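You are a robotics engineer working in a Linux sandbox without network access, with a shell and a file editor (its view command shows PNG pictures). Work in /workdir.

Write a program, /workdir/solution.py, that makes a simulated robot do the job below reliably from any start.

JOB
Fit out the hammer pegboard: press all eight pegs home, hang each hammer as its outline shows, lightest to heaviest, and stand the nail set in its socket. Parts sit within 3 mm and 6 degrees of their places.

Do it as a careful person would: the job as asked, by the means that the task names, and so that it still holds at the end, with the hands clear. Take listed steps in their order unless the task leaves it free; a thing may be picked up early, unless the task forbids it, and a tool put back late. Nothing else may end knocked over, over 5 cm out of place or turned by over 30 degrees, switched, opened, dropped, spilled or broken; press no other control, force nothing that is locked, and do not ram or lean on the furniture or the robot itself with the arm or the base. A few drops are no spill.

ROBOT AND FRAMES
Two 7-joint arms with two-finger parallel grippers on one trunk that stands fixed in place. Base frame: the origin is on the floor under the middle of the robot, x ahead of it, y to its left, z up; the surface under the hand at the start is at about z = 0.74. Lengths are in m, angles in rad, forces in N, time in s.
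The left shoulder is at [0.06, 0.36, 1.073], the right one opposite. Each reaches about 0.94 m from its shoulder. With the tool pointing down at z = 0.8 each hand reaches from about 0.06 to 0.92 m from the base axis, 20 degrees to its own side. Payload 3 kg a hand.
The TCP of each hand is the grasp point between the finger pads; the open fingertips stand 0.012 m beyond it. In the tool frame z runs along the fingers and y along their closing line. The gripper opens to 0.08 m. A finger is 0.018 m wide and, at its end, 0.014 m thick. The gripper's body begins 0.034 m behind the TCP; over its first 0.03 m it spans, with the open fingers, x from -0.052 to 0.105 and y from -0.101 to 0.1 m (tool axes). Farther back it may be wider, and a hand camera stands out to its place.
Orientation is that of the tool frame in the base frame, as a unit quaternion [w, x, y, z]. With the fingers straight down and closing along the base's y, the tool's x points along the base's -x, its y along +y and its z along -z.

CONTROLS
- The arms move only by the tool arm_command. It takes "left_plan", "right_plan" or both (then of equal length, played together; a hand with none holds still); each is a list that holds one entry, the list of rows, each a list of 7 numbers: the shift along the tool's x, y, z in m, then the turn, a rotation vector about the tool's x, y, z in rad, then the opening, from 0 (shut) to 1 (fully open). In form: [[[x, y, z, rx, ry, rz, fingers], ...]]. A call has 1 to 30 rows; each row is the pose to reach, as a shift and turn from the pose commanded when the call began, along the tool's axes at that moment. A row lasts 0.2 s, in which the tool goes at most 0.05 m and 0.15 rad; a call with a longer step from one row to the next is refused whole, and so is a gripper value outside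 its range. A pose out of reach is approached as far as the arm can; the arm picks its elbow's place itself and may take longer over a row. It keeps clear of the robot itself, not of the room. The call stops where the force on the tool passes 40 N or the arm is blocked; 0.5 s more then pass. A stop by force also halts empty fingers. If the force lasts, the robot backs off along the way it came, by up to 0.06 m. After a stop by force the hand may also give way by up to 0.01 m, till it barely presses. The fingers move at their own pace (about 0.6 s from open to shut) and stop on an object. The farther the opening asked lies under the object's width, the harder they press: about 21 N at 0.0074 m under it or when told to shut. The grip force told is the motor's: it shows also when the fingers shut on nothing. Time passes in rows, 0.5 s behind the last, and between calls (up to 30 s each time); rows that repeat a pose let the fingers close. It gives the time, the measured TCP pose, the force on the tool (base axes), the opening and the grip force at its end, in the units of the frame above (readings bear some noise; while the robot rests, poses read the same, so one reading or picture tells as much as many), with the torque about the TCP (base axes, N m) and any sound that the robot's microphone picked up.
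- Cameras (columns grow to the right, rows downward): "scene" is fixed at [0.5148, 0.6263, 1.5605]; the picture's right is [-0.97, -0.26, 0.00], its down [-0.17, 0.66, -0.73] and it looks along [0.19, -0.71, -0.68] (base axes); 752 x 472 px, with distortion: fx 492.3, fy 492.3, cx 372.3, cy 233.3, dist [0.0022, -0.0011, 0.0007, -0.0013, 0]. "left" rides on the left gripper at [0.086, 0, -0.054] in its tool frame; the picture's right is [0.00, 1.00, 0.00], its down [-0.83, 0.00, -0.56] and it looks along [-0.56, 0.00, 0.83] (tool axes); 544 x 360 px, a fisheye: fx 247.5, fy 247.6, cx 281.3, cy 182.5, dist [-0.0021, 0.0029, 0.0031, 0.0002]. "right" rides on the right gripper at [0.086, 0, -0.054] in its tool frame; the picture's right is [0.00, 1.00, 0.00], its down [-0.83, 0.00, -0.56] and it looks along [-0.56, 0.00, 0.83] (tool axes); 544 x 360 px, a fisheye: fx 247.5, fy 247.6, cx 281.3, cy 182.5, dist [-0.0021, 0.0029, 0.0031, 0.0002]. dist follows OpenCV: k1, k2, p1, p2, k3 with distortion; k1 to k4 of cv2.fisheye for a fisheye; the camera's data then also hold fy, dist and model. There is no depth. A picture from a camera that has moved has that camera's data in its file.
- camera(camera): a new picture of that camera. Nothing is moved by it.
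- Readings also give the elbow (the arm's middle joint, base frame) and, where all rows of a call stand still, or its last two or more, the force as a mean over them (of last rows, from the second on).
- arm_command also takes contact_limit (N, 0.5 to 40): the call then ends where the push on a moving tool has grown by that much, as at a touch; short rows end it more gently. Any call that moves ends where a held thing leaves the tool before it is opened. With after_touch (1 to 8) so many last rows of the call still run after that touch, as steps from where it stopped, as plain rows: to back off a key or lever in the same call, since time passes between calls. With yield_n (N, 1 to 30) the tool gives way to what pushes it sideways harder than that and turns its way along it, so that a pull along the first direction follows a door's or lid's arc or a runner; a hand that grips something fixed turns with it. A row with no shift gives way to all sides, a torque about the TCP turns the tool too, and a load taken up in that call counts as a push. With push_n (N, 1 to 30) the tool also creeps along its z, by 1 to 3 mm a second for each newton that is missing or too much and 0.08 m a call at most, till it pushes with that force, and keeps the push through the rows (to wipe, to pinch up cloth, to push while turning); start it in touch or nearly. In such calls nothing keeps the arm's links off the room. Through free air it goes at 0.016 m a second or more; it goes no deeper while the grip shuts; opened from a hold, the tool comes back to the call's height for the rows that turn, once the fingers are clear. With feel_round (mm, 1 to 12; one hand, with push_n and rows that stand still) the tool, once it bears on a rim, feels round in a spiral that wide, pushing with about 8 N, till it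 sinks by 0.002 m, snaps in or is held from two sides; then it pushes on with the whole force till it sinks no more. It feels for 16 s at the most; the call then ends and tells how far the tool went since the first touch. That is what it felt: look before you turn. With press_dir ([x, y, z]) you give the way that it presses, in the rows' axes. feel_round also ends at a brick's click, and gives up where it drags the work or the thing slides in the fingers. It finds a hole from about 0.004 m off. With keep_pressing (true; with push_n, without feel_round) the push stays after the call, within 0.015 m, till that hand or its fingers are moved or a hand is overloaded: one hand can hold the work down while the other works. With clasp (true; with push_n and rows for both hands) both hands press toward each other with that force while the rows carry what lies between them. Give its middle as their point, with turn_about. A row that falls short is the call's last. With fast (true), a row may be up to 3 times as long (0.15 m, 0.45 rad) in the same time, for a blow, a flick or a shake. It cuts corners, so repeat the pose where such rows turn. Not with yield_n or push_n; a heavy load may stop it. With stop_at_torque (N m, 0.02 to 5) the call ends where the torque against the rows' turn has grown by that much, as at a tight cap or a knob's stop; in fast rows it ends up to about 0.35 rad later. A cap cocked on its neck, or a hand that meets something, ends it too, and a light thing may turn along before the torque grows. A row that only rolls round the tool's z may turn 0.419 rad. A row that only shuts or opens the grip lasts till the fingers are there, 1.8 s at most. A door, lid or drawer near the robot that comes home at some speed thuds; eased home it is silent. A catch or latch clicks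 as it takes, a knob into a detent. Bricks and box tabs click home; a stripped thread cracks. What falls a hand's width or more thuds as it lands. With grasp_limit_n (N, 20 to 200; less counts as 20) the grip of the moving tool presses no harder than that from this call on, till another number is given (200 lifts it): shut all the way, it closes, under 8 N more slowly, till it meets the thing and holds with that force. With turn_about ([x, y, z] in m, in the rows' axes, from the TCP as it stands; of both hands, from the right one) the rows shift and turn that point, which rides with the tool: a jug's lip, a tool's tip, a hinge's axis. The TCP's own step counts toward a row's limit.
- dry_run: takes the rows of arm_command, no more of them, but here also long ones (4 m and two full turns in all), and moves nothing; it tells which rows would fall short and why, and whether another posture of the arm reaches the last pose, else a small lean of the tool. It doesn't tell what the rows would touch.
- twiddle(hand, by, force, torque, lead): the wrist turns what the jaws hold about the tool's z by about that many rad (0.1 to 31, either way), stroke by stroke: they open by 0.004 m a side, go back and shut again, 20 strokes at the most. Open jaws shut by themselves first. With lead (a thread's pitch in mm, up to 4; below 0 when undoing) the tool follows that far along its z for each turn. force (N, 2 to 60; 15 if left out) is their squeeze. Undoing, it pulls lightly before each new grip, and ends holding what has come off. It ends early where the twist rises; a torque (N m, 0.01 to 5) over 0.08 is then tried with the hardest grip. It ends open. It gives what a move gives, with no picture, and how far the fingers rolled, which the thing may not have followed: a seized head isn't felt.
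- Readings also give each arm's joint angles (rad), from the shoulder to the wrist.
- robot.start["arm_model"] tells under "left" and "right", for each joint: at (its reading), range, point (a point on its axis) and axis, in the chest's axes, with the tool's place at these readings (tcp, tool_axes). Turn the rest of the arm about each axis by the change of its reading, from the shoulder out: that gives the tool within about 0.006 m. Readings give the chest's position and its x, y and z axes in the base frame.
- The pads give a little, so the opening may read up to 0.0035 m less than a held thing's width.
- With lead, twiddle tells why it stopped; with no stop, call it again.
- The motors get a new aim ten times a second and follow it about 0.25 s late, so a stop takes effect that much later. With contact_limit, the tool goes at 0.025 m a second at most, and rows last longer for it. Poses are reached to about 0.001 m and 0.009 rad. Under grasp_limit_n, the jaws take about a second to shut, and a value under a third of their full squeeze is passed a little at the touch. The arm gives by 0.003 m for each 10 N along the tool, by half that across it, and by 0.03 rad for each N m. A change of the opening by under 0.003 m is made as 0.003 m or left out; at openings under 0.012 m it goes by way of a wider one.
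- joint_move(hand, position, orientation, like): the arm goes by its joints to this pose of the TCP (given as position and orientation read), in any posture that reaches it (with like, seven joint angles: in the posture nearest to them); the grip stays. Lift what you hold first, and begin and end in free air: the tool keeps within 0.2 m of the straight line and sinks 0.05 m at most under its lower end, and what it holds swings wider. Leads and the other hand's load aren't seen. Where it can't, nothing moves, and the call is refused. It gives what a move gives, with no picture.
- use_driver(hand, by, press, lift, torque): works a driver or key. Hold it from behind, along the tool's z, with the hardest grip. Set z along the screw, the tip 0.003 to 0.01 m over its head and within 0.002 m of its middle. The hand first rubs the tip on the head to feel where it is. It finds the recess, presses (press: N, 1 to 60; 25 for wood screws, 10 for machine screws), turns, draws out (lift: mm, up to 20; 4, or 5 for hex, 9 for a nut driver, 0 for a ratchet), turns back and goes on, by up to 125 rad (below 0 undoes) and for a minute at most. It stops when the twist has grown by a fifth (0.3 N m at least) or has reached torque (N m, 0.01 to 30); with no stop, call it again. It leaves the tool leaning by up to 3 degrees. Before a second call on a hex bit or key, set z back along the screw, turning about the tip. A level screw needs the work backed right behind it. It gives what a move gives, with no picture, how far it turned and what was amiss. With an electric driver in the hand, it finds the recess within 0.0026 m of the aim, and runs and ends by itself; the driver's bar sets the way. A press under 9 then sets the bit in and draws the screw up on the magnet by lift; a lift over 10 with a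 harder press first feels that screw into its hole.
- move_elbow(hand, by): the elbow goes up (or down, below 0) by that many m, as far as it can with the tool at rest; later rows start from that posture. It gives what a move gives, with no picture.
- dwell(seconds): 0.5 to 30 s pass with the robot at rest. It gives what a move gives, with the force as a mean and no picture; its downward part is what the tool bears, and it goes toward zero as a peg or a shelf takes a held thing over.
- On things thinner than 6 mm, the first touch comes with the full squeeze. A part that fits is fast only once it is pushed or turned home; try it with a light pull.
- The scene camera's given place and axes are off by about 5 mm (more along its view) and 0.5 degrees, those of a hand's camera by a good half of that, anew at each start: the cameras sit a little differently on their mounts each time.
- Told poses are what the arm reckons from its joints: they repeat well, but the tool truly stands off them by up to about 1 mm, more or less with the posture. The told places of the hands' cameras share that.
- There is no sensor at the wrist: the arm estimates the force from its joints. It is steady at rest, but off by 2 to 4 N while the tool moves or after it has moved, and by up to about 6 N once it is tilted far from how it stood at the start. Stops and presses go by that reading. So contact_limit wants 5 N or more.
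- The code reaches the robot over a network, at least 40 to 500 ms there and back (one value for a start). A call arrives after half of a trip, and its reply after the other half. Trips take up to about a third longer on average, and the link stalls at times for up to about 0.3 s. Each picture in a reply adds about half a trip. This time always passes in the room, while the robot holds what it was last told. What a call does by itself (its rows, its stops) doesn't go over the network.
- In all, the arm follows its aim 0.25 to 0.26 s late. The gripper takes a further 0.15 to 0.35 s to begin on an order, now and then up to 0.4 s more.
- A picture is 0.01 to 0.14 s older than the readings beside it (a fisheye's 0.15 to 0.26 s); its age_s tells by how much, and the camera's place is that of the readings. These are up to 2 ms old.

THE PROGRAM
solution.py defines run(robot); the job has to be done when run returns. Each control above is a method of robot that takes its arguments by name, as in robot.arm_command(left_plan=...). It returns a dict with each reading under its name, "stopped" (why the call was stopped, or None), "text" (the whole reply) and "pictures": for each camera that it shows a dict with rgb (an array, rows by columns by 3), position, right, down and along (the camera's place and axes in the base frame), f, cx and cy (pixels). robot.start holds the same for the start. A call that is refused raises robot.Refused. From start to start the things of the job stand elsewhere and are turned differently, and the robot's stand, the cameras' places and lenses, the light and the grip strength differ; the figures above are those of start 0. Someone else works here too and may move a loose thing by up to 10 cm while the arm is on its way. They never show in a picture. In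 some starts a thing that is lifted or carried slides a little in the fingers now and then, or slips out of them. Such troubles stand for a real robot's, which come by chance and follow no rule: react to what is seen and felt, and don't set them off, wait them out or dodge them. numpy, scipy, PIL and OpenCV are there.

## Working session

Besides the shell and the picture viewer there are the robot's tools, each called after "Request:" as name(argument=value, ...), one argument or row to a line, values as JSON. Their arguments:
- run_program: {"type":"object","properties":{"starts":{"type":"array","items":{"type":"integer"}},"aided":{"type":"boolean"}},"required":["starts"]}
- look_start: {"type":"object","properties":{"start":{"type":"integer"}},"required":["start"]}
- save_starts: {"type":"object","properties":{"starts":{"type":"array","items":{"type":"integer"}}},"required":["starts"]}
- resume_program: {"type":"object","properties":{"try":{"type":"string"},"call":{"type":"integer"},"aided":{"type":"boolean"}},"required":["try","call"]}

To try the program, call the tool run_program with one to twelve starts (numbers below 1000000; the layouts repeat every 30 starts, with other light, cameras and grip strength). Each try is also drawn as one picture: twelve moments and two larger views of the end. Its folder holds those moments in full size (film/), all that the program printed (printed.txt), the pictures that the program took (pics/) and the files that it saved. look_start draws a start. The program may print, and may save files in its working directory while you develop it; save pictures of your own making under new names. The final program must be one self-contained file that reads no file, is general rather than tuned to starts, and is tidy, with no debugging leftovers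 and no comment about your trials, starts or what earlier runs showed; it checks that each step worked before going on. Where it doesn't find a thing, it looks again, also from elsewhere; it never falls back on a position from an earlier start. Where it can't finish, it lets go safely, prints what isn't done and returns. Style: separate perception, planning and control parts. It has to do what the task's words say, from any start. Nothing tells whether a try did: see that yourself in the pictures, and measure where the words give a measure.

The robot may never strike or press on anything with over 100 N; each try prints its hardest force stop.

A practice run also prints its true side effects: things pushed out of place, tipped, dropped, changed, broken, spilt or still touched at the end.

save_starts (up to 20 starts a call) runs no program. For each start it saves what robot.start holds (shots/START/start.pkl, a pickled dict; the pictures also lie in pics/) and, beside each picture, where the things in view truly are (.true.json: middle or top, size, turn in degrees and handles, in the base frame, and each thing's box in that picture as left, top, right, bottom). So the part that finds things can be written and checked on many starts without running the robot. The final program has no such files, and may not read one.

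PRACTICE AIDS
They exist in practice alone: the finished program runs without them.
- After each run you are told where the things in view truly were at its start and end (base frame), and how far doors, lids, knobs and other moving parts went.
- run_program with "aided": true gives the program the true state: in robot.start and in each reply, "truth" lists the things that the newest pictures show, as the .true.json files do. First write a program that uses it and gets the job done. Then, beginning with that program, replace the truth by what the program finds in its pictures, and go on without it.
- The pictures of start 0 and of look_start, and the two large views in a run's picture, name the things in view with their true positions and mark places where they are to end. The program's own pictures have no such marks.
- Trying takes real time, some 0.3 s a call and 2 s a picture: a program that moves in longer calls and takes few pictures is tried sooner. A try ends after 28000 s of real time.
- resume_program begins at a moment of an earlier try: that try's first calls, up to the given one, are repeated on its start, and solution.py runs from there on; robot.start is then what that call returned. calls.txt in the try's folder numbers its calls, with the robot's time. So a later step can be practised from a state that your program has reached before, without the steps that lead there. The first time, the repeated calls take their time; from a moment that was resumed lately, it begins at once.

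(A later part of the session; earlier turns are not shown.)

```bash
cd /workdir; cat src/d_planning.py src/e_passages.py
```

```text
# ======================================================================================
# Planning
# ======================================================================================

class Kinematics:
    """An arm's geometry. Its methods work on many postures at once."""

    NEARLY_STRAIGHT = 0.55
    BALL_RADII = np.array([75, 75, 80, 80, 80, 75, 60, 55, 55, 60, 58, 52, 52, 52, 52]) * MM

    def __init__(self, model, chest):
        self.zero = np.array(model["at"])
        self.low, self.high = np.array(model["range"]).T
        self.low[3] = self.NEARLY_STRAIGHT
        self.points = np.add(model["point"], chest)
        self.axes = model["axis"] / norm(model["axis"])[:, None]
        self.tool = shift(*np.add(model["tcp"], chest))
        self.tool[:3, :3] = Rotation.from_matrix(np.transpose(model["tool_axes"])).as_matrix()
        self.seeds = np.random.default_rng(0).uniform([-0.6, -0.3, -1, 1, -2.6, 0, -3.3],
                                                      [1.4, 1.2, 1, 2.4, 2.6, 1.4, 1.8], (36, 7))

    def forward(self, postures):
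        """The tool's poses, and a point and the direction of each joint's axis."""
        link = np.tile(np.eye(4), (len(postures), 1, 1))
        points, axes = [], []
        for point, axis, angles in zip(self.points, self.axes, (postures - self.zero).T[..., None, None]):
            points.append(link[:, :3] @ np.r_[point, 1])
            axes.append(link[:, :3, :3] @ axis)
            twist = np.zeros((4, 4))
            twist[:3, :3] = np.cross(np.eye(3), axis)
            twist[:3, 3] = np.cross(point, axis)
            link = link @ (np.eye(4) + np.sin(angles) * twist + (1 - np.cos(angles)) * (twist @ twist))
        return link @ self.tool, np.stack(points, 1), np.stack(axes, 1)

    def pose(self, posture):
        return self.forward(posture[None])[0][0]

    def balls(self, postures):
        """The middles of the balls that enclose the arm's links."""
        tools, points, axes = self.forward(postures)
        shoulder, elbow, wrist = points[:, 1], points[:, 3], points[:, 4]
        forearm, across = wrist - elbow, axes[:, 5]
        middles = [shoulder + share * (points[:, 2] - shoulder) for share in (0.4, 0.8)]
        middles += [elbow + side * axes[:, 3] for side in (-0.045, 0.045)]
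        middles += [elbow + share * forearm + aside * across
                    for share, aside in ((0.25, 0), (0.45, 0.01), (0.62, 0.045), (0.8, 0.07), (1, 0.075), (1, 0))]
        middles += [(wrist + placed(tools, [(0, 0, -0.207)])[:, 0]) / 2]
        return np.concatenate([np.stack(middles, 1), placed(tools, np.outer([-0.12, -0.16, -0.2, -0.245], [0, 0, 1]))], 1)

    def margin(self, postures):
        return np.minimum(postures - self.low, self.high - postures)

    def solve(self, goals, postures, steps, ease=0.0, turn_weight=0.3):
        """Postures near the given ones that put the tool at the goals, and which of them do.

        ease draws the joints away from their limits on the way.
        """
        for count in range(steps, -1, -1):
            tools, points, axes = self.forward(postures)
            spin = np.cross(tools[:, :3, :3], goals[:, :3, :3], axis=1).sum(2) / 2
            angle = np.arctan2(norm(spin), ((tools[:, :3, :3] * goals[:, :3, :3]).sum((1, 2)) - 1) / 2)
            error = np.c_[(goals - tools)[:, :3, 3], spin * (turn_weight * angle / (norm(spin) + 1e-12))[:, None]]
            if count == 0:
                return postures, norm(error) < MM
            effect = np.concatenate([np.cross(axes, tools[:, None, :3, 3] - points), turn_weight * axes], 2)
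            jacobian = effect.transpose(0, 2, 1)
            drift = ease * (count > 5) * (np.exp(4 * (self.low - postures)) - np.exp(4 * (postures - self.high)))
            missing = error[..., None] - jacobian @ drift[..., None]
            change = drift + (effect @ np.linalg.solve(jacobian @ effect + 1e-5 * np.eye(6), missing))[..., 0]
            change *= np.minimum(1, 0.4 / (np.abs(change).max(1, keepdims=True) + 1e-9))
            postures = np.clip(postures + change, self.low, self.high)


class Room:
    """What a moving arm has to keep clear of, as blocks whose edges along z may be rounded."""

    HORIZON = 0.04
    GIVE_OF_TOPS = 3 * MM    # fingertips and parts come close to the table and the rack on purpose

    def __init__(self, scene):
        self.blocks = []
        for name, rings in FURNITURE.items():
            self.add(scene.board @ shift(z=-self.GIVE_OF_TOPS * (name in TOPS)), rings)
        self.add(np.eye(4), ROBOT_STAND)
        for part in scene.standing():
            for paint, rings in part.shape.sections:
                self.add(part.pose, rings, paint != "steel", part)

    def add(self, pose, rings, rounded=False, owner=None):
        low, high = rings.min((0, 1)), rings.max((0, 1))
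        half, frame = (high - low) / 2, pose @ shift(*(low + high) / 2)
        extent = np.abs(frame[:3, :3]) @ half
        corner = rounded * half[:2].min()
        self.blocks.append((inv(frame), half, corner, frame[:3, 3] - extent, frame[:3, 3] + extent, owner))

    def add_arm(self, kinematics, posture):
        for middle, radius in zip(kinematics.balls(posture[None])[0], kinematics.BALL_RADII):
            self.add(shift(*middle), np.array([[[-radius] * 3, [radius] * 3]]), rounded=True)
        self.add(kinematics.pose(posture), hand_points(FULL_OPENING)[None])
        self.add(shift(*kinematics.points[0]), ARM_BASE, rounded=True)

    def gaps(self, points, radii=0.0, without=None):
        """The least gap of each row of points or balls, up to the horizon."""
        def outside(excess):
            return norm(np.maximum(excess, 0)) + np.minimum(excess.max(1), 0)

        flat = points.reshape(-1, 3)
        columns, reach = flat.T.copy(), self.HORIZON + np.max(radii)
        least, most = columns.min(1) - reach, columns.max(1) + reach
        gaps = np.full(len(flat), reach)
        for to_block, half, corner, low, high, owner in self.blocks:
            if (low < most).all() and (high > least).all() and not (owner and owner is without):
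                near = np.flatnonzero(((columns > low[:, None] - reach) & (columns < high[:, None] + reach)).all(0))
                excess = np.abs(placed(to_block, flat[near])) - half
                sideways = outside(excess[:, :2] + corner) - corner
                gaps[near] = np.minimum(gaps[near], outside(np.c_[sideways, excess[:, 2]]))
        return np.minimum((gaps.reshape(points.shape[:-1]) - radii).min(-1), self.HORIZON)

    def gap_along(self, poses, points, without=None):
        dense = poses[:1] + [pose for start, end in zip(poses, poses[1:])
                             for pose in line(start, end, 1 + int(distance(start, end) / 0.007))]
        return self.gaps(placed(np.array(dense), points), without=without).min()


@dataclass
class Passage:
    """Poses that the tool goes through in straight lines."""
    poses: list
    opening: float
    part: Part = None
    grasp: np.ndarray = None    # the tool in the part's frame
    carried: slice = None       # the poses between which the part has to stay clear as well
    cost: float = 0.0
    goal: np.ndarray = None     # where it leaves the part, in the board's frame
    posture: np.ndarray = None  # to begin in

    def sweeps(self):
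        """Stretches of the way, each with the points of the tool's frame that have to stay clear along it."""
        if self.grasp is None:
            return [(self.poses, hand_points(self.opening))]
        empty, holding = (slice(2), slice(1, None)) if self.goal is None else (slice(-2, None), slice(-1))
        sweeps = [(self.poses[empty], hand_points(self.opening)), (self.poses[holding], hand_points(self.part.kind.width))]
        if self.carried:
            sweeps.append((self.poses[self.carried], placed(inv(self.grasp), self.part.kind.skin)))
        return sweeps


class Planner:
    """Chooses passages and routes for one arm in the room as it stands."""

    LEAST_MARGIN = 0.06
    LEAST_GAP = 1.5 * MM
    TRAVEL_GAP = 0.025
    STRIDE = 0.7
    DETOURS = [(0, 0, 0), (-0.04, 0, 0.04), (-0.1, 0, 0.06), (0, 0, 0.15), (-0.15, 0, 0.15), (-0.2, 0, 0.03),
               (-0.15, 0, 0.3), (-0.28, 0, 0.2)]

    def __init__(self, kinematics, posture, room):
        self.kinematics, self.posture, self.room = kinematics, posture, room

    def ranked(self, passages, onward=None):
        """Yields the passages that the arm can take, the best first; onward is the posture that it needs next."""
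        waiting = sorted(self._with_postures(passages, onward), key=lambda passage: passage.cost)
        checked = []
        while waiting or checked:
            if checked and (not waiting or checked[0].cost <= waiting[0].cost):
                yield checked.pop(0)
                continue
            passage = waiting.pop(0)
            gap = self.gap(passage)
            if gap > self.LEAST_GAP:
                passage.cost += 3 * np.exp(-gap / (2 * MM))
                checked = sorted(checked + [passage], key=lambda passage: passage.cost)

    def best(self, passages, onward=None):
        return next(self.ranked(passages, onward), None)

    def gap(self, passage):
        """The least gap that the hand and its load leave along a passage."""
        gap = np.inf
        for poses, points in passage.sweeps():
            if gap > 0:
                gap = min(gap, self.room.gap_along(poses, points, passage.part))
        return gap

    def _with_postures(self, passages, onward):
        """Copies of the passages that are in reach, each with its best posture and the cost of that."""
        if not passages:
            return []
        arm = self.kinematics
        seeds = np.vstack([self.posture, self.posture if onward is None else onward, arm.seeds])
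        goals = np.array([passage.poses for passage in passages])
        owner = np.arange(len(passages)).repeat(len(seeds))
        first, reached = arm.solve(goals[owner, 0], np.tile(seeds, (len(passages), 1)), 24, ease=0.6)
        last, cost = first, np.zeros(len(first))
        for index in range(goals.shape[1]):
            owner, first, last, cost = owner[reached], first[reached], last[reached], cost[reached]
            if not len(owner):
                return []
            before, (last, reached) = last, arm.solve(goals[owner, index], last, 5)
            margin, gap = arm.margin(last).min(1), self.room.gaps(arm.balls(last), arm.BALL_RADII)
            reached &= (margin > self.LEAST_MARGIN) & (gap > 0.01) & (np.abs(last - before).max(1) < 0.7)
            cost = np.maximum(cost, 2 * np.exp(-margin / 0.15) + 2 * np.exp(-gap / 0.012))
        cost += 0.08 * norm(first - self.posture) + (0 if onward is None else 0.08 * norm(last - onward))
        cost += 2 * np.maximum(0, arm.points[1, 2] + 0.1 - arm.forward(first)[1][:, 3, 2])
        best = {owner[k]: k for k in np.argsort(-cost) if reached[k]}
        return [replace(passages[index], posture=first[k], cost=passages[index].cost + cost[k])
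                for index, k in best.items()]

    def route(self, goal, points):
        """Postures that lead to a goal posture with these points of the tool's frame kept clear, or None.

        The first of them is reached by a straight line, and so is the goal from the last.
        """
        start, end = self.roomy(self.posture, points), self.roomy(goal, points)
        stops = self._between(start, end, points)
        if stops is None:
            halves = self._between(start, self.kinematics.zero, points), self._between(self.kinematics.zero, end, points)
            if halves[0] is not None and halves[1] is not None:
                stops = np.vstack([halves[0], halves[1][1:]])
        return stops

    def roomy(self, posture, points):
        """A posture at the end of a short straight way that leaves the travel gap, or as much of it as can be had."""
        arm = self.kinematics
        tool = arm.pose(posture)
        ways = [(0, 0, 0)] + [length * np.array(way) for length in (0.025, 0.05, 0.08)
                              for way in ((-1, 0, 0), (0, 0, 1), (-0.7, 0, 0.7), -tool[:3, 2])]
        goals = np.array([shift(*way) @ tool for way in ways])
        postures, reached = arm.solve(goals, np.tile(posture, (len(ways), 1)), 6)
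        reached &= self.room.gaps(arm.balls(postures), arm.BALL_RADII) > 0.01
        gaps = self.room.gaps(placed(goals, points))
        for index in np.argsort(0.03 * norm(ways) - np.minimum(gaps, self.TRAVEL_GAP)):
            if index == 0:
                return posture
            if reached[index] and self.room.gap_along([tool, goals[index]], points) > min(gaps[0], 0.005) - MM:
                return postures[index]

    def _between(self, start, end, points):
        """Stops on a blend of two postures that is bent to take the tool along a line or an arc."""
        arm = self.kinematics
        shares = np.linspace(0, 1, 25)[:, None]
        blend = start + shares * (end - start)
        ends = arm.forward(blend[[0, -1]])[0][:, :3, 3]
        best, best_slack = None, -0.4 * self.TRAVEL_GAP
        for detour in self.DETOURS:
            aims = np.tile(np.eye(4), (len(shares), 1, 1))
            aims[:, :3, 3] = ends[0] + shares * (ends[1] - ends[0]) + np.sin(np.pi * shares) * detour
            curve = np.clip(arm.solve(aims, blend, 10, turn_weight=0)[0], arm.low + 0.05, arm.high - 0.05)
            gone = np.r_[0, np.cumsum(np.abs(np.diff(curve, axis=0)).max(1))]
            legs = max(int(gone[-1] / self.STRIDE) + 1, 3 if any(detour) else 1)
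            stops = np.vstack([start, curve[np.searchsorted(gone, np.linspace(0, gone[-1], legs + 1)[1:-1])], end])
            slack = self._slack(stops, points)
            if slack > best_slack:
                best, best_slack = stops, slack
            if slack > -MM:
                break
        return best

    def _slack(self, stops, points):
        """By how much the way through these postures keeps the travel gap, which narrows toward tight ends."""
        arm = self.kinematics
        dense = np.vstack([np.linspace(a, b, 3 + int(np.abs(b - a).max() / 0.04)) for a, b in zip(stops, stops[1:])])
        spots = placed(arm.forward(dense)[0], points)
        gaps = np.minimum(self.room.gaps(spots), self.room.gaps(arm.balls(dense), arm.BALL_RADII))
        wanted = [gaps[end] + 0.15 * norm(spots - spots[end]).max(1) for end in (0, -1)]
        wanted = np.minimum(np.minimum(*wanted), self.TRAVEL_GAP)
        return (gaps - wanted).min() if gaps.min() > min(gaps[0], gaps[-1], 0.01) - 2 * MM else -np.inf


END_ON = -np.pi / 2
HOVER = 0.07
TIP_GAP = 2.5 * MM
FINGER_PLAY = 16 * MM
PEG_GRIP_DEPTH = 28 * MM
PEG_ROLLS = np.radians([90, -90, 60, -60, 120, -120, 0, 180])
LOOK_GAP = 0.012    # between a peg's tip and the board for the last look
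HANGING_DEPTHS = {"yellow": 60 * MM, "green": 72 * MM, "black": 74 * MM, "white": 72 * MM}


def grasp_at(depth, lean, offset=0.0, camera_over_top=False):
    """The tool in a part's frame: so far from the top, its fingers leaning from square-on toward the top."""
    return shift(-offset, 0, -depth) @ turn(y=np.pi / 2 - lean) @ turn(z=np.pi * camera_over_top)


def low_grasp(axis_height, depth, lean, camera_over_top=False):
    """A grasp of a lying part with the fingertips just over the top below it."""
    height = (12 * np.cos(lean) + 9 * abs(np.sin(lean))) * MM + TIP_GAP
    return grasp_at(depth, lean, max(height - axis_height, 0), camera_over_top)


def hanging_grasps(kind):
    """Grasps under the pegs, with the palm tipped away from them and the camera over the head."""
    return [(low_grasp(kind.rest_height, HANGING_DEPTHS[kind.badge], lean, True), 0) for lean in (0.47, 0.36)]


def carrying_grasps(kind):
    depth = kind.balance if kind in HAMMERS else 0.02
    return [(low_grasp(kind.rest_height, depth + extra, lean, over), 40 * extra) for extra in (0, 0.01, 0.02)
            for lean, over in ((0, False), (0.27, False), (0.15, True), (0.5, True))]


def peg_grasps(upright):
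    if upright:
        return [(grasp_at(PEG_GRIP_DEPTH, END_ON + tilt), 2 * abs(tilt)) for tilt in (0, 0.12, -0.12, 0.24, -0.24)]
    return [(low_grasp(PEG.rest_height, 22 * MM, lean, over), 0)
            for lean, over in ((-0.9, False), (-1.0, False), (-0.4, True), (-0.5, True))]


def nail_set_grasps(axis_height):
    """Grasps of the cap with the fingertips, which leaves the palm room before the pegs."""
    return [(low_grasp(min(axis_height, 11 * MM), 11 * MM, lean), 0.5 * abs(lean)) for lean in (0, 0.15, -0.15, -0.3)]


def grasps_for(part, board):
    """The grasps in which a part can go home, each with a cost."""
    if part.kind is PEG:
        return peg_grasps(is_upright(part.pose))
    if part.kind is NAIL_SET:
        return nail_set_grasps((inv(board) @ part.pose)[2, 3])
    return hanging_grasps(part.kind)


def opening_for(kind):
    return kind.width + FINGER_PLAY * (1 if kind is PEG else 1.5)


def moved(pose, board, x=0.0, y=0.0, z=0.0):
    """A pose shifted along the board's axes."""
    return shift(*board[:3, :3] @ [x, y, z]) @ pose


def backed(tool, by=HOVER):
    return tool @ shift(z=-by)


def picking_passages(part, pose, grasp, board, cost=0.0):
    """To a part that has this pose, and away with it: off its pegs, straight up, or out from under what is over it."""
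    tool, opening = pose @ grasp, opening_for(part.kind)
    if part.home is not None:
        rise, aside = way_over_knobs(part, grasp)
        off = moved(board @ part.home @ grasp, board, 0, aside, rise)
        poses = [moved(tool, board, x=-0.085), tool, moved(tool, board, z=4 * MM), off, moved(off, board, x=-0.11)]
        return [Passage(poses, opening, part, grasp, slice(3, None), cost)]
    if is_upright(pose):
        spun = [pose @ turn(z=angle) @ grasp for angle in np.radians(np.arange(0, 360, 45))]
        return [Passage([backed(tool, 0.08), tool, moved(tool, board, z=0.085)], opening, part, grasp, None, cost)
                for tool in spun]
    lifts = (((0, 10), (0, 20), (0, 80)), ((-8, 6), (-10, 20), (-10, 80)), ((-8, 6), (-50, 15), (-50, 80)))
    return [Passage([backed(tool), tool] + [moved(tool, board, x * MM, 0, z * MM) for x, z in lift],
                    opening, part, grasp, slice(2, None), cost + 0.1 * index) for index, lift in enumerate(lifts)]


def laying_passage(part, pose, grasp, board, cost=0.0):
    """Down with a part to this pose, and away without it."""
    tool = pose @ grasp
    return Passage([moved(tool, board, z=0.06), moved(tool, board, z=0.022), tool, backed(tool)],
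                   opening_for(part.kind), part, grasp, slice(2), cost, inv(board) @ pose)


def pressing_passage(part, home, grasp, board, cost=0.0):
    """Straight into a hole, on till the palm bears on the knob, and straight back."""
    tenon, palm_gap = PEG.length - PEG_STANDS_OUT, PALM_DEPTH + grasp[2, 3]
    outs = (tenon + 0.07, tenon + LOOK_GAP, -max(palm_gap, 0), 0.07)
    return Passage([board @ home @ shift(z=out) @ grasp for out in outs],
                   opening_for(PEG), part, grasp, slice(2), cost, home)


def pushing_passages(part, board):
    """With shut fingers against the knob of a peg that is in its hole."""
    tips = grasp_at(-12 * MM, END_ON)
    return [Passage([board @ part.home @ shift(z=out) @ turn(z=roll) @ tips for out in (0.07, 0.016, 0, 0.07)], 0.0, part)
            for roll in PEG_ROLLS]


def hanging_passage(part, home, grasp, board, cost=0.0):
    """In over the knobs of the pegs, down onto their shanks, and away."""
    rise, aside = way_over_knobs(part, grasp)
    offsets = ((-0.11, aside, rise), (-0.08, aside, rise), (0, aside, rise), (0, 0, 3 * MM), (0, 0, 0), (-0.085, 0, 0))
    return Passage([board @ shift(*offset) @ home @ grasp for offset in offsets],
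                   opening_for(part.kind), part, grasp, slice(3), cost, home)


def standing_passage(part, home, grasp, board, cost=0.0):
    """Over the socket, down into it, and away."""
    tool = board @ home @ grasp
    over = moved(tool, board, z=SOCKET_TOP + 6 * MM + NAIL_SET.length - home[2, 3])
    poses = [moved(over, board, x=-0.075), moved(over, board, x=-0.03), over, tool, moved(tool, board, x=-0.07)]
    return Passage(poses, opening_for(NAIL_SET), part, grasp, slice(3), cost, home)


def way_over_knobs(part, grasp):
    """The rise and sideways shift with which a held hammer and its hand pass the pegs with the widest gap."""
    points = placed(part.kind.home, np.vstack([part.kind.skin, placed(grasp, hand_points(part.kind.width))]))
    points = points[points[:, 0] > -PEG_STANDS_OUT - 0.01]
    knobs = HOLES[np.argsort(abs(HOLES[:, 1] - part.kind.home[1, 3]))[:2], 1:]
    ways = np.mgrid[-3:3.1:0.5, 5:25].reshape(2, -1).T * MM
    gaps = norm(points[:, None, None, 1:] + ways[:, None] - knobs).min((0, 2))
    aside, rise = ways[np.argmax(gaps - 0.03 * np.abs(ways).sum(1))]
    return rise, aside


def homing_passage(part, goal, grasp, board, cost=0.0):
    passage = {PEG: pressing_passage, NAIL_SET: standing_passage}.get(part.kind, hanging_passage)
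    return passage(part, goal, grasp, board, cost)


def homing_passages(part, home, grasp, board, cost=0.0):
    """The passages that take a part, held in this grasp, to its home; a peg may go in at any roll."""
    return [homing_passage(part, home @ turn(z=roll), grasp, board, cost)
            for roll in (PEG_ROLLS if part.kind is PEG else [0])]


def rest_posture(kinematics, posture):
    """A posture that keeps an arm out of the other one's way."""
    rest = shift(0.35, 0.5 * np.sign(kinematics.points[0, 1]), 1.2) @ turn(y=np.pi)
    return kinematics.solve(rest[None], posture[None], 30, ease=0.6)[0][0]


def resting_poses(kind, board):
    """Places where a part can be laid down, head toward the board, each with a cost: the rack first."""
    height = max(kind.rest_height, 9 * MM)
    on_rack = [(shift(x, 0, RACK_TOP + height), 0) for x in (-0.11, -0.08, -0.14)]
    on_table = [(shift(x, y, height), 0.3 + abs(y))
                for x in (-0.08, -0.11) for y in (-0.115, 0.115, -0.15, 0.15, -0.2, 0.2, -0.26, 0.26)]
    return [(board @ place @ LYING, cost) for place, cost in on_rack + on_table]


def looking_passages(target, board, span):
    """Single poses from which a hand's camera looks at a point from so far."""
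    passages = []
    for pitch in (-0.3, 0, 0.3):
        for yaw in (0, 0.5, -0.5):
            tool = moved(shift(*target), board) @ turn(z=yaw) @ turn(y=np.pi - pitch)
            along = tool[:3, :3] @ CAMERA_ALONG
            tool[:3, 3] -= span * along + tool[:3, :3] @ CAMERA_PLACE
            passages.append(Passage([tool], FULL_OPENING, cost=0.5 * (abs(pitch) + abs(yaw))))
    return passages


def best_homings(planners, part, home, board):
    """Yields arms with the best passage home for each grasp, the best first."""
    passages = [passage for grasp, cost in grasps_for(part, board)
                for passage in homing_passages(part, home, grasp, board, cost)]
    seen = set()
    for arm, passage in merge(*[zip(repeat(arm), planner.ranked(passages)) for arm, planner in planners.items()],
                              key=lambda choice: choice[1].cost):
        if (arm, id(passage.grasp)) not in seen:
            seen.add((arm, id(passage.grasp)))
            yield arm, passage


def plan_fetch(planners, parts, home, board):
    """An arm and its passage to pick one of these like parts in a grasp that takes it home, or None."""
    for arm, homing in best_homings(planners, parts[0], home, board):
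        picks = [pick for part in parts for pick in picking_passages(part, part.pose, homing.grasp, board)]
        pick = planners[arm].best(picks, homing.posture)
        if pick:
            return arm, pick


def plan_relay(planners, part, home, board):
    """An arm, its passage to pick a part, and a pose to lay it in from where it can be fetched; or None."""
    for taker, homing in best_homings(planners, part, home, board):
        retakes = [picking_passages(part, pose, homing.grasp, board, cost)[0]
                   for pose, cost in resting_poses(part.kind, board)]
        for retake in planners[taker].ranked(retakes, homing.posture):
            rest = retake.poses[1] @ inv(homing.grasp)
            layings = [laying_passage(part, rest, grasp, board, cost) for grasp, cost in carrying_grasps(part.kind)]
            choices = []
            for arm, planner in planners.items():
                picks = [pick for laying in planner.ranked(layings)
                         for pick in picking_passages(part, part.pose, laying.grasp, board, laying.cost)]
                choices += [(arm, pick, rest) for pick in islice(planner.ranked(picks), 1)]
            if choices:
                return min(choices, key=lambda choice: choice[1].cost)
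```

```bash
cd /workdir; cat src/f_control.py src/g_job.py
```

```text
# ======================================================================================
# Control
# ======================================================================================

class Arm:
    """One arm with its hand and its camera."""

    TOUCH = 9.0
    MOST_ROWS = 30

    def __init__(self, robot, side):
        self.robot, self.side = robot, side
        self.kinematics = Kinematics(robot.start["arm_model"][side], robot.start["chest position"])
        self._note(robot.start)
        self.fingers = min(self.opening / FULL_OPENING, 1.0)
        self.aim = self.pose
        self.trail = []    # the poses through which the hand came to where it is
        self.part = self.grasp = None
        self.snaps = 0
        picture = robot.start["pictures"][side]
        self.mount = calibrate_mount(picture, inv(self.pose) @ told_camera_pose(picture))

    def _note(self, reply):
        self.pose = shift(*reply[f"{self.side}_position"])
        self.pose[:3, :3] = Rotation.from_quat(np.roll(reply[f"{self.side}_orientation"], -1)).as_matrix()
        self.posture = np.array(reply[f"{self.side}_joint angles"])
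        self.opening = reply[f"{self.side}_opening"]

    def _call(self, control, **arguments):
        """Calls a control of the robot and keeps its readings; tells why it was stopped, if it was."""
        try:
            reply = control(**arguments)
        except self.robot.Refused as refusal:
            raise Setback(f"the {self.side} arm refused a move: {refusal}")
        self._note(reply)
        self.snaps += sum(line.startswith("heard") and "snap" in line for line in reply["text"].splitlines())
        if self.part and not self.holds(self.part.kind):
            self.part, self.aim = None, self.pose
            raise Slip("it slipped out of the fingers")
        return reply["stopped"]

    def _play(self, steps, **options):
        rows = [[float(value) for value in (*six, self.fingers)] for six in steps]
        return self._call(self.robot.arm_command, **{f"{self.side}_plan": [rows]}, **options)

    def _shares(self, whole, pace):
        count = min(int(max(norm(whole[:3]) / pace, norm(whole[3:]) / 0.07)) + 1, self.MOST_ROWS)
        return np.linspace(0, 1, count + 1)[1:, None]

    def _reach(self, goal, pace):
        for _ in range(3):
            whole = step_between(self.aim, goal)
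            stopped = self._play(self._shares(whole, pace) * whole)
            arrived = not stopped and distance(self.pose, goal) < 2.5 * MM
            self.aim = goal if arrived else self.pose
            if arrived:
                return
            if stopped:
                break
        raise Setback(f"the {self.side} hand fell short of its aim ({stopped or 'out of reach'})")

    def glide(self, goal, pace=0.02):
        """Goes straight to a pose through free air."""
        self.trail.append(self.aim)
        self._reach(goal, pace)

    def feel(self, goal, pace=0.003, touch=9.0):
        """Goes straight toward a pose, ever slower, till it touches something; tells how far it stayed short."""
        self.trail.append(self.aim)
        whole = step_between(self.aim, goal)
        shares = 1 - (1 - self._shares(whole, pace / 1.6)) ** 1.6
        if self._play(shares * whole, contact_limit=touch):
            whole *= step_between(self.aim, self.pose)[:3] @ whole[:3] / (whole[:3] @ whole[:3])
        self.aim = self.aim @ step(whole)
        return distance(self.pose, goal)

    def press(self, direction, force, **options):
        """Bears on something along a direction of the base frame."""
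        way = [float(value) for value in direction @ self.pose[:3, :3]]
        self._play(np.zeros((5, 6)), push_n=force, press_dir=way, **options)
        self.aim = self.pose

    def leave(self, *way):
        """Gets out of a tight place: through these poses, else the way it came."""
        self.trail = list(way[::-1]) or self.trail
        while self.trail:
            goal = self.trail.pop()
            try:
                self._reach(goal, 0.008)
            except Slip:
                self.trail.append(goal)
                raise

    def swing(self, posture):
        """Goes by the joints to a posture."""
        goal = self.kinematics.pose(posture)
        orientation = np.roll(Rotation.from_matrix(goal[:3, :3]).as_quat(), 1)
        self.trail = []
        stopped = self._call(self.robot.joint_move, hand=self.side, position=goal[:3, 3].tolist(),
                             orientation=orientation.tolist(), like=posture.tolist())
        self.aim = self.pose if stopped else goal
        if stopped:
            raise Setback(f"the {self.side} arm was stopped on its way ({stopped})")

    def open(self, opening):
        self.part = None
        if abs(opening / FULL_OPENING - self.fingers) > 0.01:
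            self.fingers = opening / FULL_OPENING
            self._play(np.zeros((3, 6)))

    def shut(self):
        self.fingers = 0.0
        self._play(np.zeros((5, 6)))

    def holds(self, kind):
        return 0.5 * kind.width < self.opening < 1.4 * kind.width

    def look(self):
        self._call(self.robot.dwell, seconds=0.5)
        picture = self.robot.camera(camera=self.side)["pictures"][self.side]
        return hand_view(picture, self.pose, self.mount, self.opening)

    def points(self):
        """The hand and its load, in the tool's frame."""
        load = [placed(inv(self.grasp), self.part.kind.skin)] if self.part else []
        return np.vstack([hand_points(self.opening)] + load)


# ======================================================================================
# The job
# ======================================================================================

class Job:
    TRIES = 7
    PRESS_FORCE = 28
    HOME_SHIFT, HOME_TURN = 2.3 * MM, 0.06    # what a part may be seen off its home by
    OUTLOOKS = [(-0.1, 0.14, 0.3), (-0.1, -0.14, 0.3), (-0.2, 0.25, 0.22), (-0.2, -0.36, 0.22), (-0.15, 0, 0.2),
                (-0.08, 0.25, 0.2), (-0.08, -0.3, 0.2), (-0.27, 0.08, 0.18), (-0.27, -0.15, 0.18), (-0.15, -0.5, 0.3)]

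    def __init__(self, robot):
        self.arms = [Arm(robot, side) for side in ("left", "right")]
        self.rests = {arm: rest_posture(arm.kinematics, arm.posture) for arm in self.arms}
        self.pegs = [Part(PEG) for _ in PEG_HOMES]
        self.hammers, self.nail_set = [Part(kind) for kind in HAMMERS], Part(NAIL_SET)
        self.tools = self.hammers + [self.nail_set]
        self.scene = Scene(None, self.pegs + self.tools)

    def run(self):
        if not self.attempt("finding the board", self.find_board):
            print("Not done: the board was not found, so nothing was moved.")
            return
        self.attempt("finding the parts", self.find_parts)
        for _ in range(2):
            for title, action, target in self.open_steps():
                self.attempt(title, action, target)
            self.attempt("last look", self.inspect)
            if not self.open_steps():
                break
        for arm in self.arms:
            self.attempt("clearing the hands", self.retire, arm)
        undone = [title for title, _, _ in self.open_steps()]
        print(f"Not done: {', '.join(undone)}." if undone else "Done: the pegs, the hammers and the nail set are home.")

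    def open_steps(self):
        """What is still to do, in its order. The row of pegs ends at the side that the arms reach best."""
        holes = list(enumerate(PEG_HOMES, 1))[::-1 if self.scene.board[1, 3] > 0 else 1]
        steps = [(f"peg {number} from the left", self.press_peg, home) for number, home in holes
                 if not any(peg.done and peg.home is home for peg in self.pegs)]
        steps += [(part.kind.name, self.hang, part) for part in self.hammers if not part.done]
        return steps + [(NAIL_SET.name, self.stand, self.nail_set)] * (not self.nail_set.done)

    def attempt(self, title, action, *arguments):
        """Tries a step till it works, backing out after each setback; tells whether it did."""
        for _ in range(self.TRIES):
            try:
                for arm in self.arms:
                    arm.leave()
                action(*arguments)
                return True
            except Setback as setback:
                print(f"{title}: {setback}")
        return False

    # ---- Looking

    def find_board(self):
        views = [arm.look() for arm in self.arms]
        self.scene.board = search_board(views)
        fit = fit_board(views, self.scene, 0.012, 10)
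        if fit.support < SEEN:
            for arm in self.arms:
                arm.leave(shift(-0.02, 0, 0.015) @ arm.aim @ turn(y=-0.05))
            raise Setback("it doesn't show from here")
        self.set_board(fit.pose)
        self.update(views, self.tools)

    def find_parts(self):
        views = [view for outlook in self.OUTLOOKS[:2] for view in self.look_at(*outlook)]
        fit = fit_board(views, self.scene, 0.005, 8)
        if fit.support >= SEEN:
            self.set_board(fit.pose)
        self.update(views, self.tools)

    def set_board(self, pose):
        """Stands the board on the table, and takes the pegs to be in their rack till a near look tells otherwise."""
        self.scene.board = shift(z=TABLE_HEIGHT - pose[2, 3]) @ pose
        for peg, place in zip(self.pegs, RACK_PLACES):
            peg.pose = self.scene.board @ place

    def look_at(self, x, y, span, z=0.04):
        """A list with a hand's view of a point of the board's frame, empty if no hand gets there."""
        target = placed(self.scene.board, (x, y, z))
        for arm in self.arms[::1 if y > 0 else -1]:
            passage = self.planner(arm).best(looking_passages(target, self.scene.board, span))
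            if passage:
                self.travel(arm, passage)
                return [arm.look()]
        return []

    def update(self, views, parts):
        """Renews the poses of loose parts: near where they were, else anywhere. One that should show and doesn't is lost."""
        for part in parts:
            fit = Fit(None, 0.0, 1.0) if part.pose is None else fit_resting(views, self.scene, part, part.pose, 12)
            if fit.visible > 0.2:
                part.pose = fit.pose if fit.support >= SEEN else None
        for part in parts:
            if part.pose is None:
                fit = search_resting(views, self.scene, part)
                part.pose = fit.pose if fit.support >= SEEN and fit.visible > 0.3 else None

    def loose(self, parts):
        return [part for part in parts if part.home is None and all(arm.part is not part for arm in self.arms)]

    def look_around(self, wanted):
        """Looks over the bench from one place after another till none of these parts is lost."""
        for count, outlook in enumerate(self.OUTLOOKS):
            lost = [part for part in wanted if part.pose is None]
            if lost and (count < 2 or lost == wanted):
                self.update(self.look_at(*outlook), list(dict.fromkeys(self.loose(self.tools) + lost)))

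    def check_grasp(self, arm):
        """Looks at the held part and renews its place in the hand; returns the view with that part masked."""
        view, part = arm.look(), arm.part
        fit = fit_held(view, arm.pose, part.kind, arm.grasp)
        if fit.support < SEEN * 0.9:
            raise Setback("it doesn't show in the hand as it should")
        arm.grasp = inv(fit.pose) @ arm.pose
        view.fingers |= view.cover(part.shape, fit.pose, 4)
        return view

    def board_in(self, view):
        """The board as a hand's camera has it, which cancels what that camera is off by."""
        fit = fit_board([view], self.scene, 0.003, 8)
        if fit.support < SEEN:
            raise Setback("the board doesn't show as it should")
        return fit.pose

    def judge(self, view, part, leeway=1):
        """Notes how a part that was put at home sits there, or that it is gone."""
        board = self.board_in(view)
        fit = fit_placed(view, self.scene, part, board @ part.home)
        if fit.visible < 0.15:
            return
        if fit.support < SEEN * 0.8:
            part.lose()
            return
        part.pose = self.scene.board @ inv(board) @ fit.pose
        off = step_between(board @ part.home, fit.pose)
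        part.done = norm(off[:3]) < leeway * self.HOME_SHIFT and norm(off[3:]) < leeway * self.HOME_TURN

    def inspect(self):
        """Looks whether all that was put at home is still there."""
        self.put_down()
        for side in (1, -1):
            for view, part in product(self.look_at(-0.03, 0.13 * side, 0.27, 0.24), self.tools):
                if part.home is not None and part.home[1, 3] * side > 0:
                    self.judge(view, part, leeway=2.5)

    # ---- Getting about

    def other(self, arm):
        return self.arms[arm is self.arms[0]]

    def planner(self, arm, other_parked=True):
        room, other = Room(self.scene), self.other(arm)
        room.add_arm(other.kinematics, self.rests[other] if other_parked else other.posture)
        return Planner(arm.kinematics, arm.posture, room)

    def planners(self):
        return {arm: self.planner(arm) for arm in self.arms}

    def go(self, arm, posture):
        stops = self.planner(arm, other_parked=False).route(posture, arm.points())
        if stops is None:
            raise Setback(f"no clear way for the {arm.side} arm")
        if distance(arm.pose, arm.kinematics.pose(stops[0])) > 0.01:
            arm.leave(arm.kinematics.pose(stops[0]))
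        for stop in stops[1:]:
            arm.swing(stop)

    def park(self, arm):
        if norm(arm.posture - self.rests[arm]) > 0.3:
            self.go(arm, self.rests[arm])

    def travel(self, arm, passage):
        """Takes an arm to the start of a passage, with the other one out of its way."""
        self.park(self.other(arm))
        self.go(arm, passage.posture)
        if distance(arm.pose, passage.poses[0]) > 0.005:
            arm.leave(passage.poses[0])

    def retire(self, arm):
        self.put_down()
        self.park(arm)

    # ---- Handling

    def pick(self, arm, passage):
        part, expected = passage.part, passage.part.pose
        arm.open(passage.opening)
        self.travel(arm, passage)
        if part.home is None:
            self.update([arm.look()], list(dict.fromkeys([part] + self.loose(self.tools))))
        if part.pose is None:
            raise Setback("it is not where it was")
        passage = replace(passage, poses=[part.pose @ inv(expected) @ pose for pose in passage.poses])
        change = step_between(arm.aim, passage.poses[0])
        if norm(change[:3]) > 0.015 or norm(change[3:]) > 0.1 or self.planner(arm).gap(passage) < MM:
            raise Setback("things lie otherwise than they did")
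        hover, grip, *lifts = passage.poses
        arm.glide(line(hover, grip, 2)[0])
        if arm.feel(grip) > 3 * MM:
            raise Setback("the fingers met something on their way")
        arm.shut()
        if not arm.holds(part.kind):
            arm.open(passage.opening)
            raise Setback("the fingers didn't close on it")
        part.lose()
        arm.part, arm.grasp = part, passage.grasp
        arm.leave(*lifts)

    def lay(self, arm, places):
        """Lays the held part down at one of these poses, which come with their costs."""
        part, board = arm.part, self.scene.board
        passage = self.planner(arm).best([laying_passage(part, pose, arm.grasp, board, cost) for pose, cost in places])
        if passage is None:
            raise Setback("no place to lay it down")
        self.travel(arm, passage)
        self.check_grasp(arm)
        _, near, down, away = laying_passage(part, board @ passage.goal, arm.grasp, board).poses
        arm.glide(near, 0.01)
        if arm.feel(down, 0.002) > 8 * MM and is_upright(passage.goal):
            arm.press(-board[:3, 2], 10, feel_round=4)
        part.pose = board @ passage.goal
        arm.open(passage.opening)
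        arm.leave(away)

    def put_down(self):
        for arm in self.arms:
            if arm.part:
                racked = [(place, 0) for place in self.scene.free_rack_places() if arm.part.kind is PEG]
                self.lay(arm, racked + resting_poses(arm.part.kind, self.scene.board))

    def take(self, parts, home):
        """Picks one of these parts in a grasp that takes it home, laying it elsewhere first if need be."""
        self.put_down()
        self.look_around(parts)
        found = [part for part in parts if part.pose is not None]
        if not found:
            raise Setback("it is nowhere to be seen")
        groups = [[part for part in found if is_upright(part.pose)]] + [[part] for part in found if not is_upright(part.pose)]
        for group in filter(None, groups):
            plan = plan_fetch(self.planners(), group, home, self.scene.board)
            relay = not plan and not is_upright(group[0].pose) and plan_relay(self.planners(), group[0], home, self.scene.board)
            if relay:
                arm, pick, rest = relay
                self.pick(arm, pick)
                self.lay(arm, [(rest, 0)])
                plan = plan_fetch(self.planners(), group, home, self.scene.board)
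            if plan:
                self.pick(*plan)
                return plan[0]
        raise Setback("no grasp takes it home")

    def bring(self, parts, home):
        """Brings one of these parts before its home; gives the arm, the passage there and the board, as seen from near."""
        arm = next((arm for arm in self.arms if arm.part in parts), None) or self.take(parts, home)
        passage = self.planner(arm).best(homing_passages(arm.part, home, arm.grasp, self.scene.board))
        if passage is None:
            self.put_down()
            raise Setback("no way home in that grasp")
        self.travel(arm, passage)
        arm.glide(passage.poses[1])
        board = self.board_in(self.check_grasp(arm))
        if self.planner(arm).gap(homing_passage(arm.part, passage.goal, arm.grasp, self.scene.board)) < 0:
            raise Setback("it has slid in the fingers")
        return arm, homing_passage(arm.part, passage.goal, arm.grasp, board), board

    def release(self, arm, passage, home):
        """Lets go of a part at its home, draws back and looks how it sits."""
        part = arm.part
        part.home, part.pose = home, self.scene.board @ home
        arm.open(passage.opening)
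        arm.leave(shift(*(passage.poses[-1] - passage.poses[-2])[:3, 3]) @ arm.aim)
        self.judge(arm.look(), part)
        if not part.done:
            raise Setback("it isn't at its place" if part.home is None else "it doesn't sit right")

    # ---- The steps

    def press_peg(self, home):
        begun = [peg for peg in self.pegs if peg.home is home]
        if begun:
            self.push_home(begun[0])
            return
        arm, passage, board = self.bring([peg for peg in self.pegs if peg.home is None], home)
        inward, snaps = board[:3, 0], arm.snaps

        def depth():
            return placed(inv(board) @ arm.pose @ inv(arm.grasp), (0, 0, -PEG.length))[0]

        arm.glide(moved(passage.poses[1], board, x=LOOK_GAP - 4 * MM))
        arm.feel(passage.poses[2], 0.002)
        if depth() < 4 * MM:
            arm.press(inward, 12, feel_round=4)
        if depth() < 4 * MM:
            raise Setback("it didn't find its hole")
        arm.press(inward, self.PRESS_FORCE)
        if arm.snaps == snaps:
            self.check_grasp(arm)
            if depth() < 7 * MM:
                raise Setback("it didn't go into its hole")
        peg = arm.part
        self.release(arm, passage, home)
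        if arm.snaps == snaps:
            peg.done = False
            raise Setback("it didn't snap in")

    def push_home(self, peg):
        choices = [(arm, self.planner(arm).best(pushing_passages(peg, self.scene.board))) for arm in self.arms]
        choices = [choice for choice in choices if choice[1]]
        if not choices:
            raise Setback("no way to push it")
        arm, passage = min(choices, key=lambda choice: choice[1].cost)
        arm.shut()
        self.travel(arm, passage)
        arm.glide(passage.poses[1])
        arm.feel(passage.poses[2], 0.0015)
        arm.press(self.scene.board[:3, 0], self.PRESS_FORCE + 2)
        arm.leave()
        arm.open(opening_for(PEG) * 2)
        self.judge(arm.look(), peg)
        if not peg.done:
            raise Setback("it still isn't home")

    def hang(self, part):
        pegs = [peg for peg in self.pegs if peg.done and abs(peg.home[1, 3] - part.kind.home[1, 3]) < 0.035]
        if len(pegs) < 2:
            return
        arm, passage, board = self.bring([part], part.kind.home)
        _, before, inside, over, home, _ = passage.poses
        arm.glide(before)
        if arm.feel(inside, 0.005) > 4 * MM:
            raise Setback("it met a peg on its way in")
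        arm.feel(over, 0.003, touch=7)
        arm.feel(home, 0.001, touch=5)
        self.release(arm, passage, part.kind.home)

    def stand(self, part):
        if part.home is not None:
            self.inspect()
            return
        arm, passage, board = self.bring([part], part.kind.home)
        _, _, over, home, _ = passage.poses
        arm.glide(over)
        if arm.feel(moved(home, board, z=-3 * MM), 0.003) > 12 * MM:
            raise Setback("it didn't go into its socket")
        self.release(arm, passage, part.kind.home)


def run(robot):
    Job(robot).run()
```

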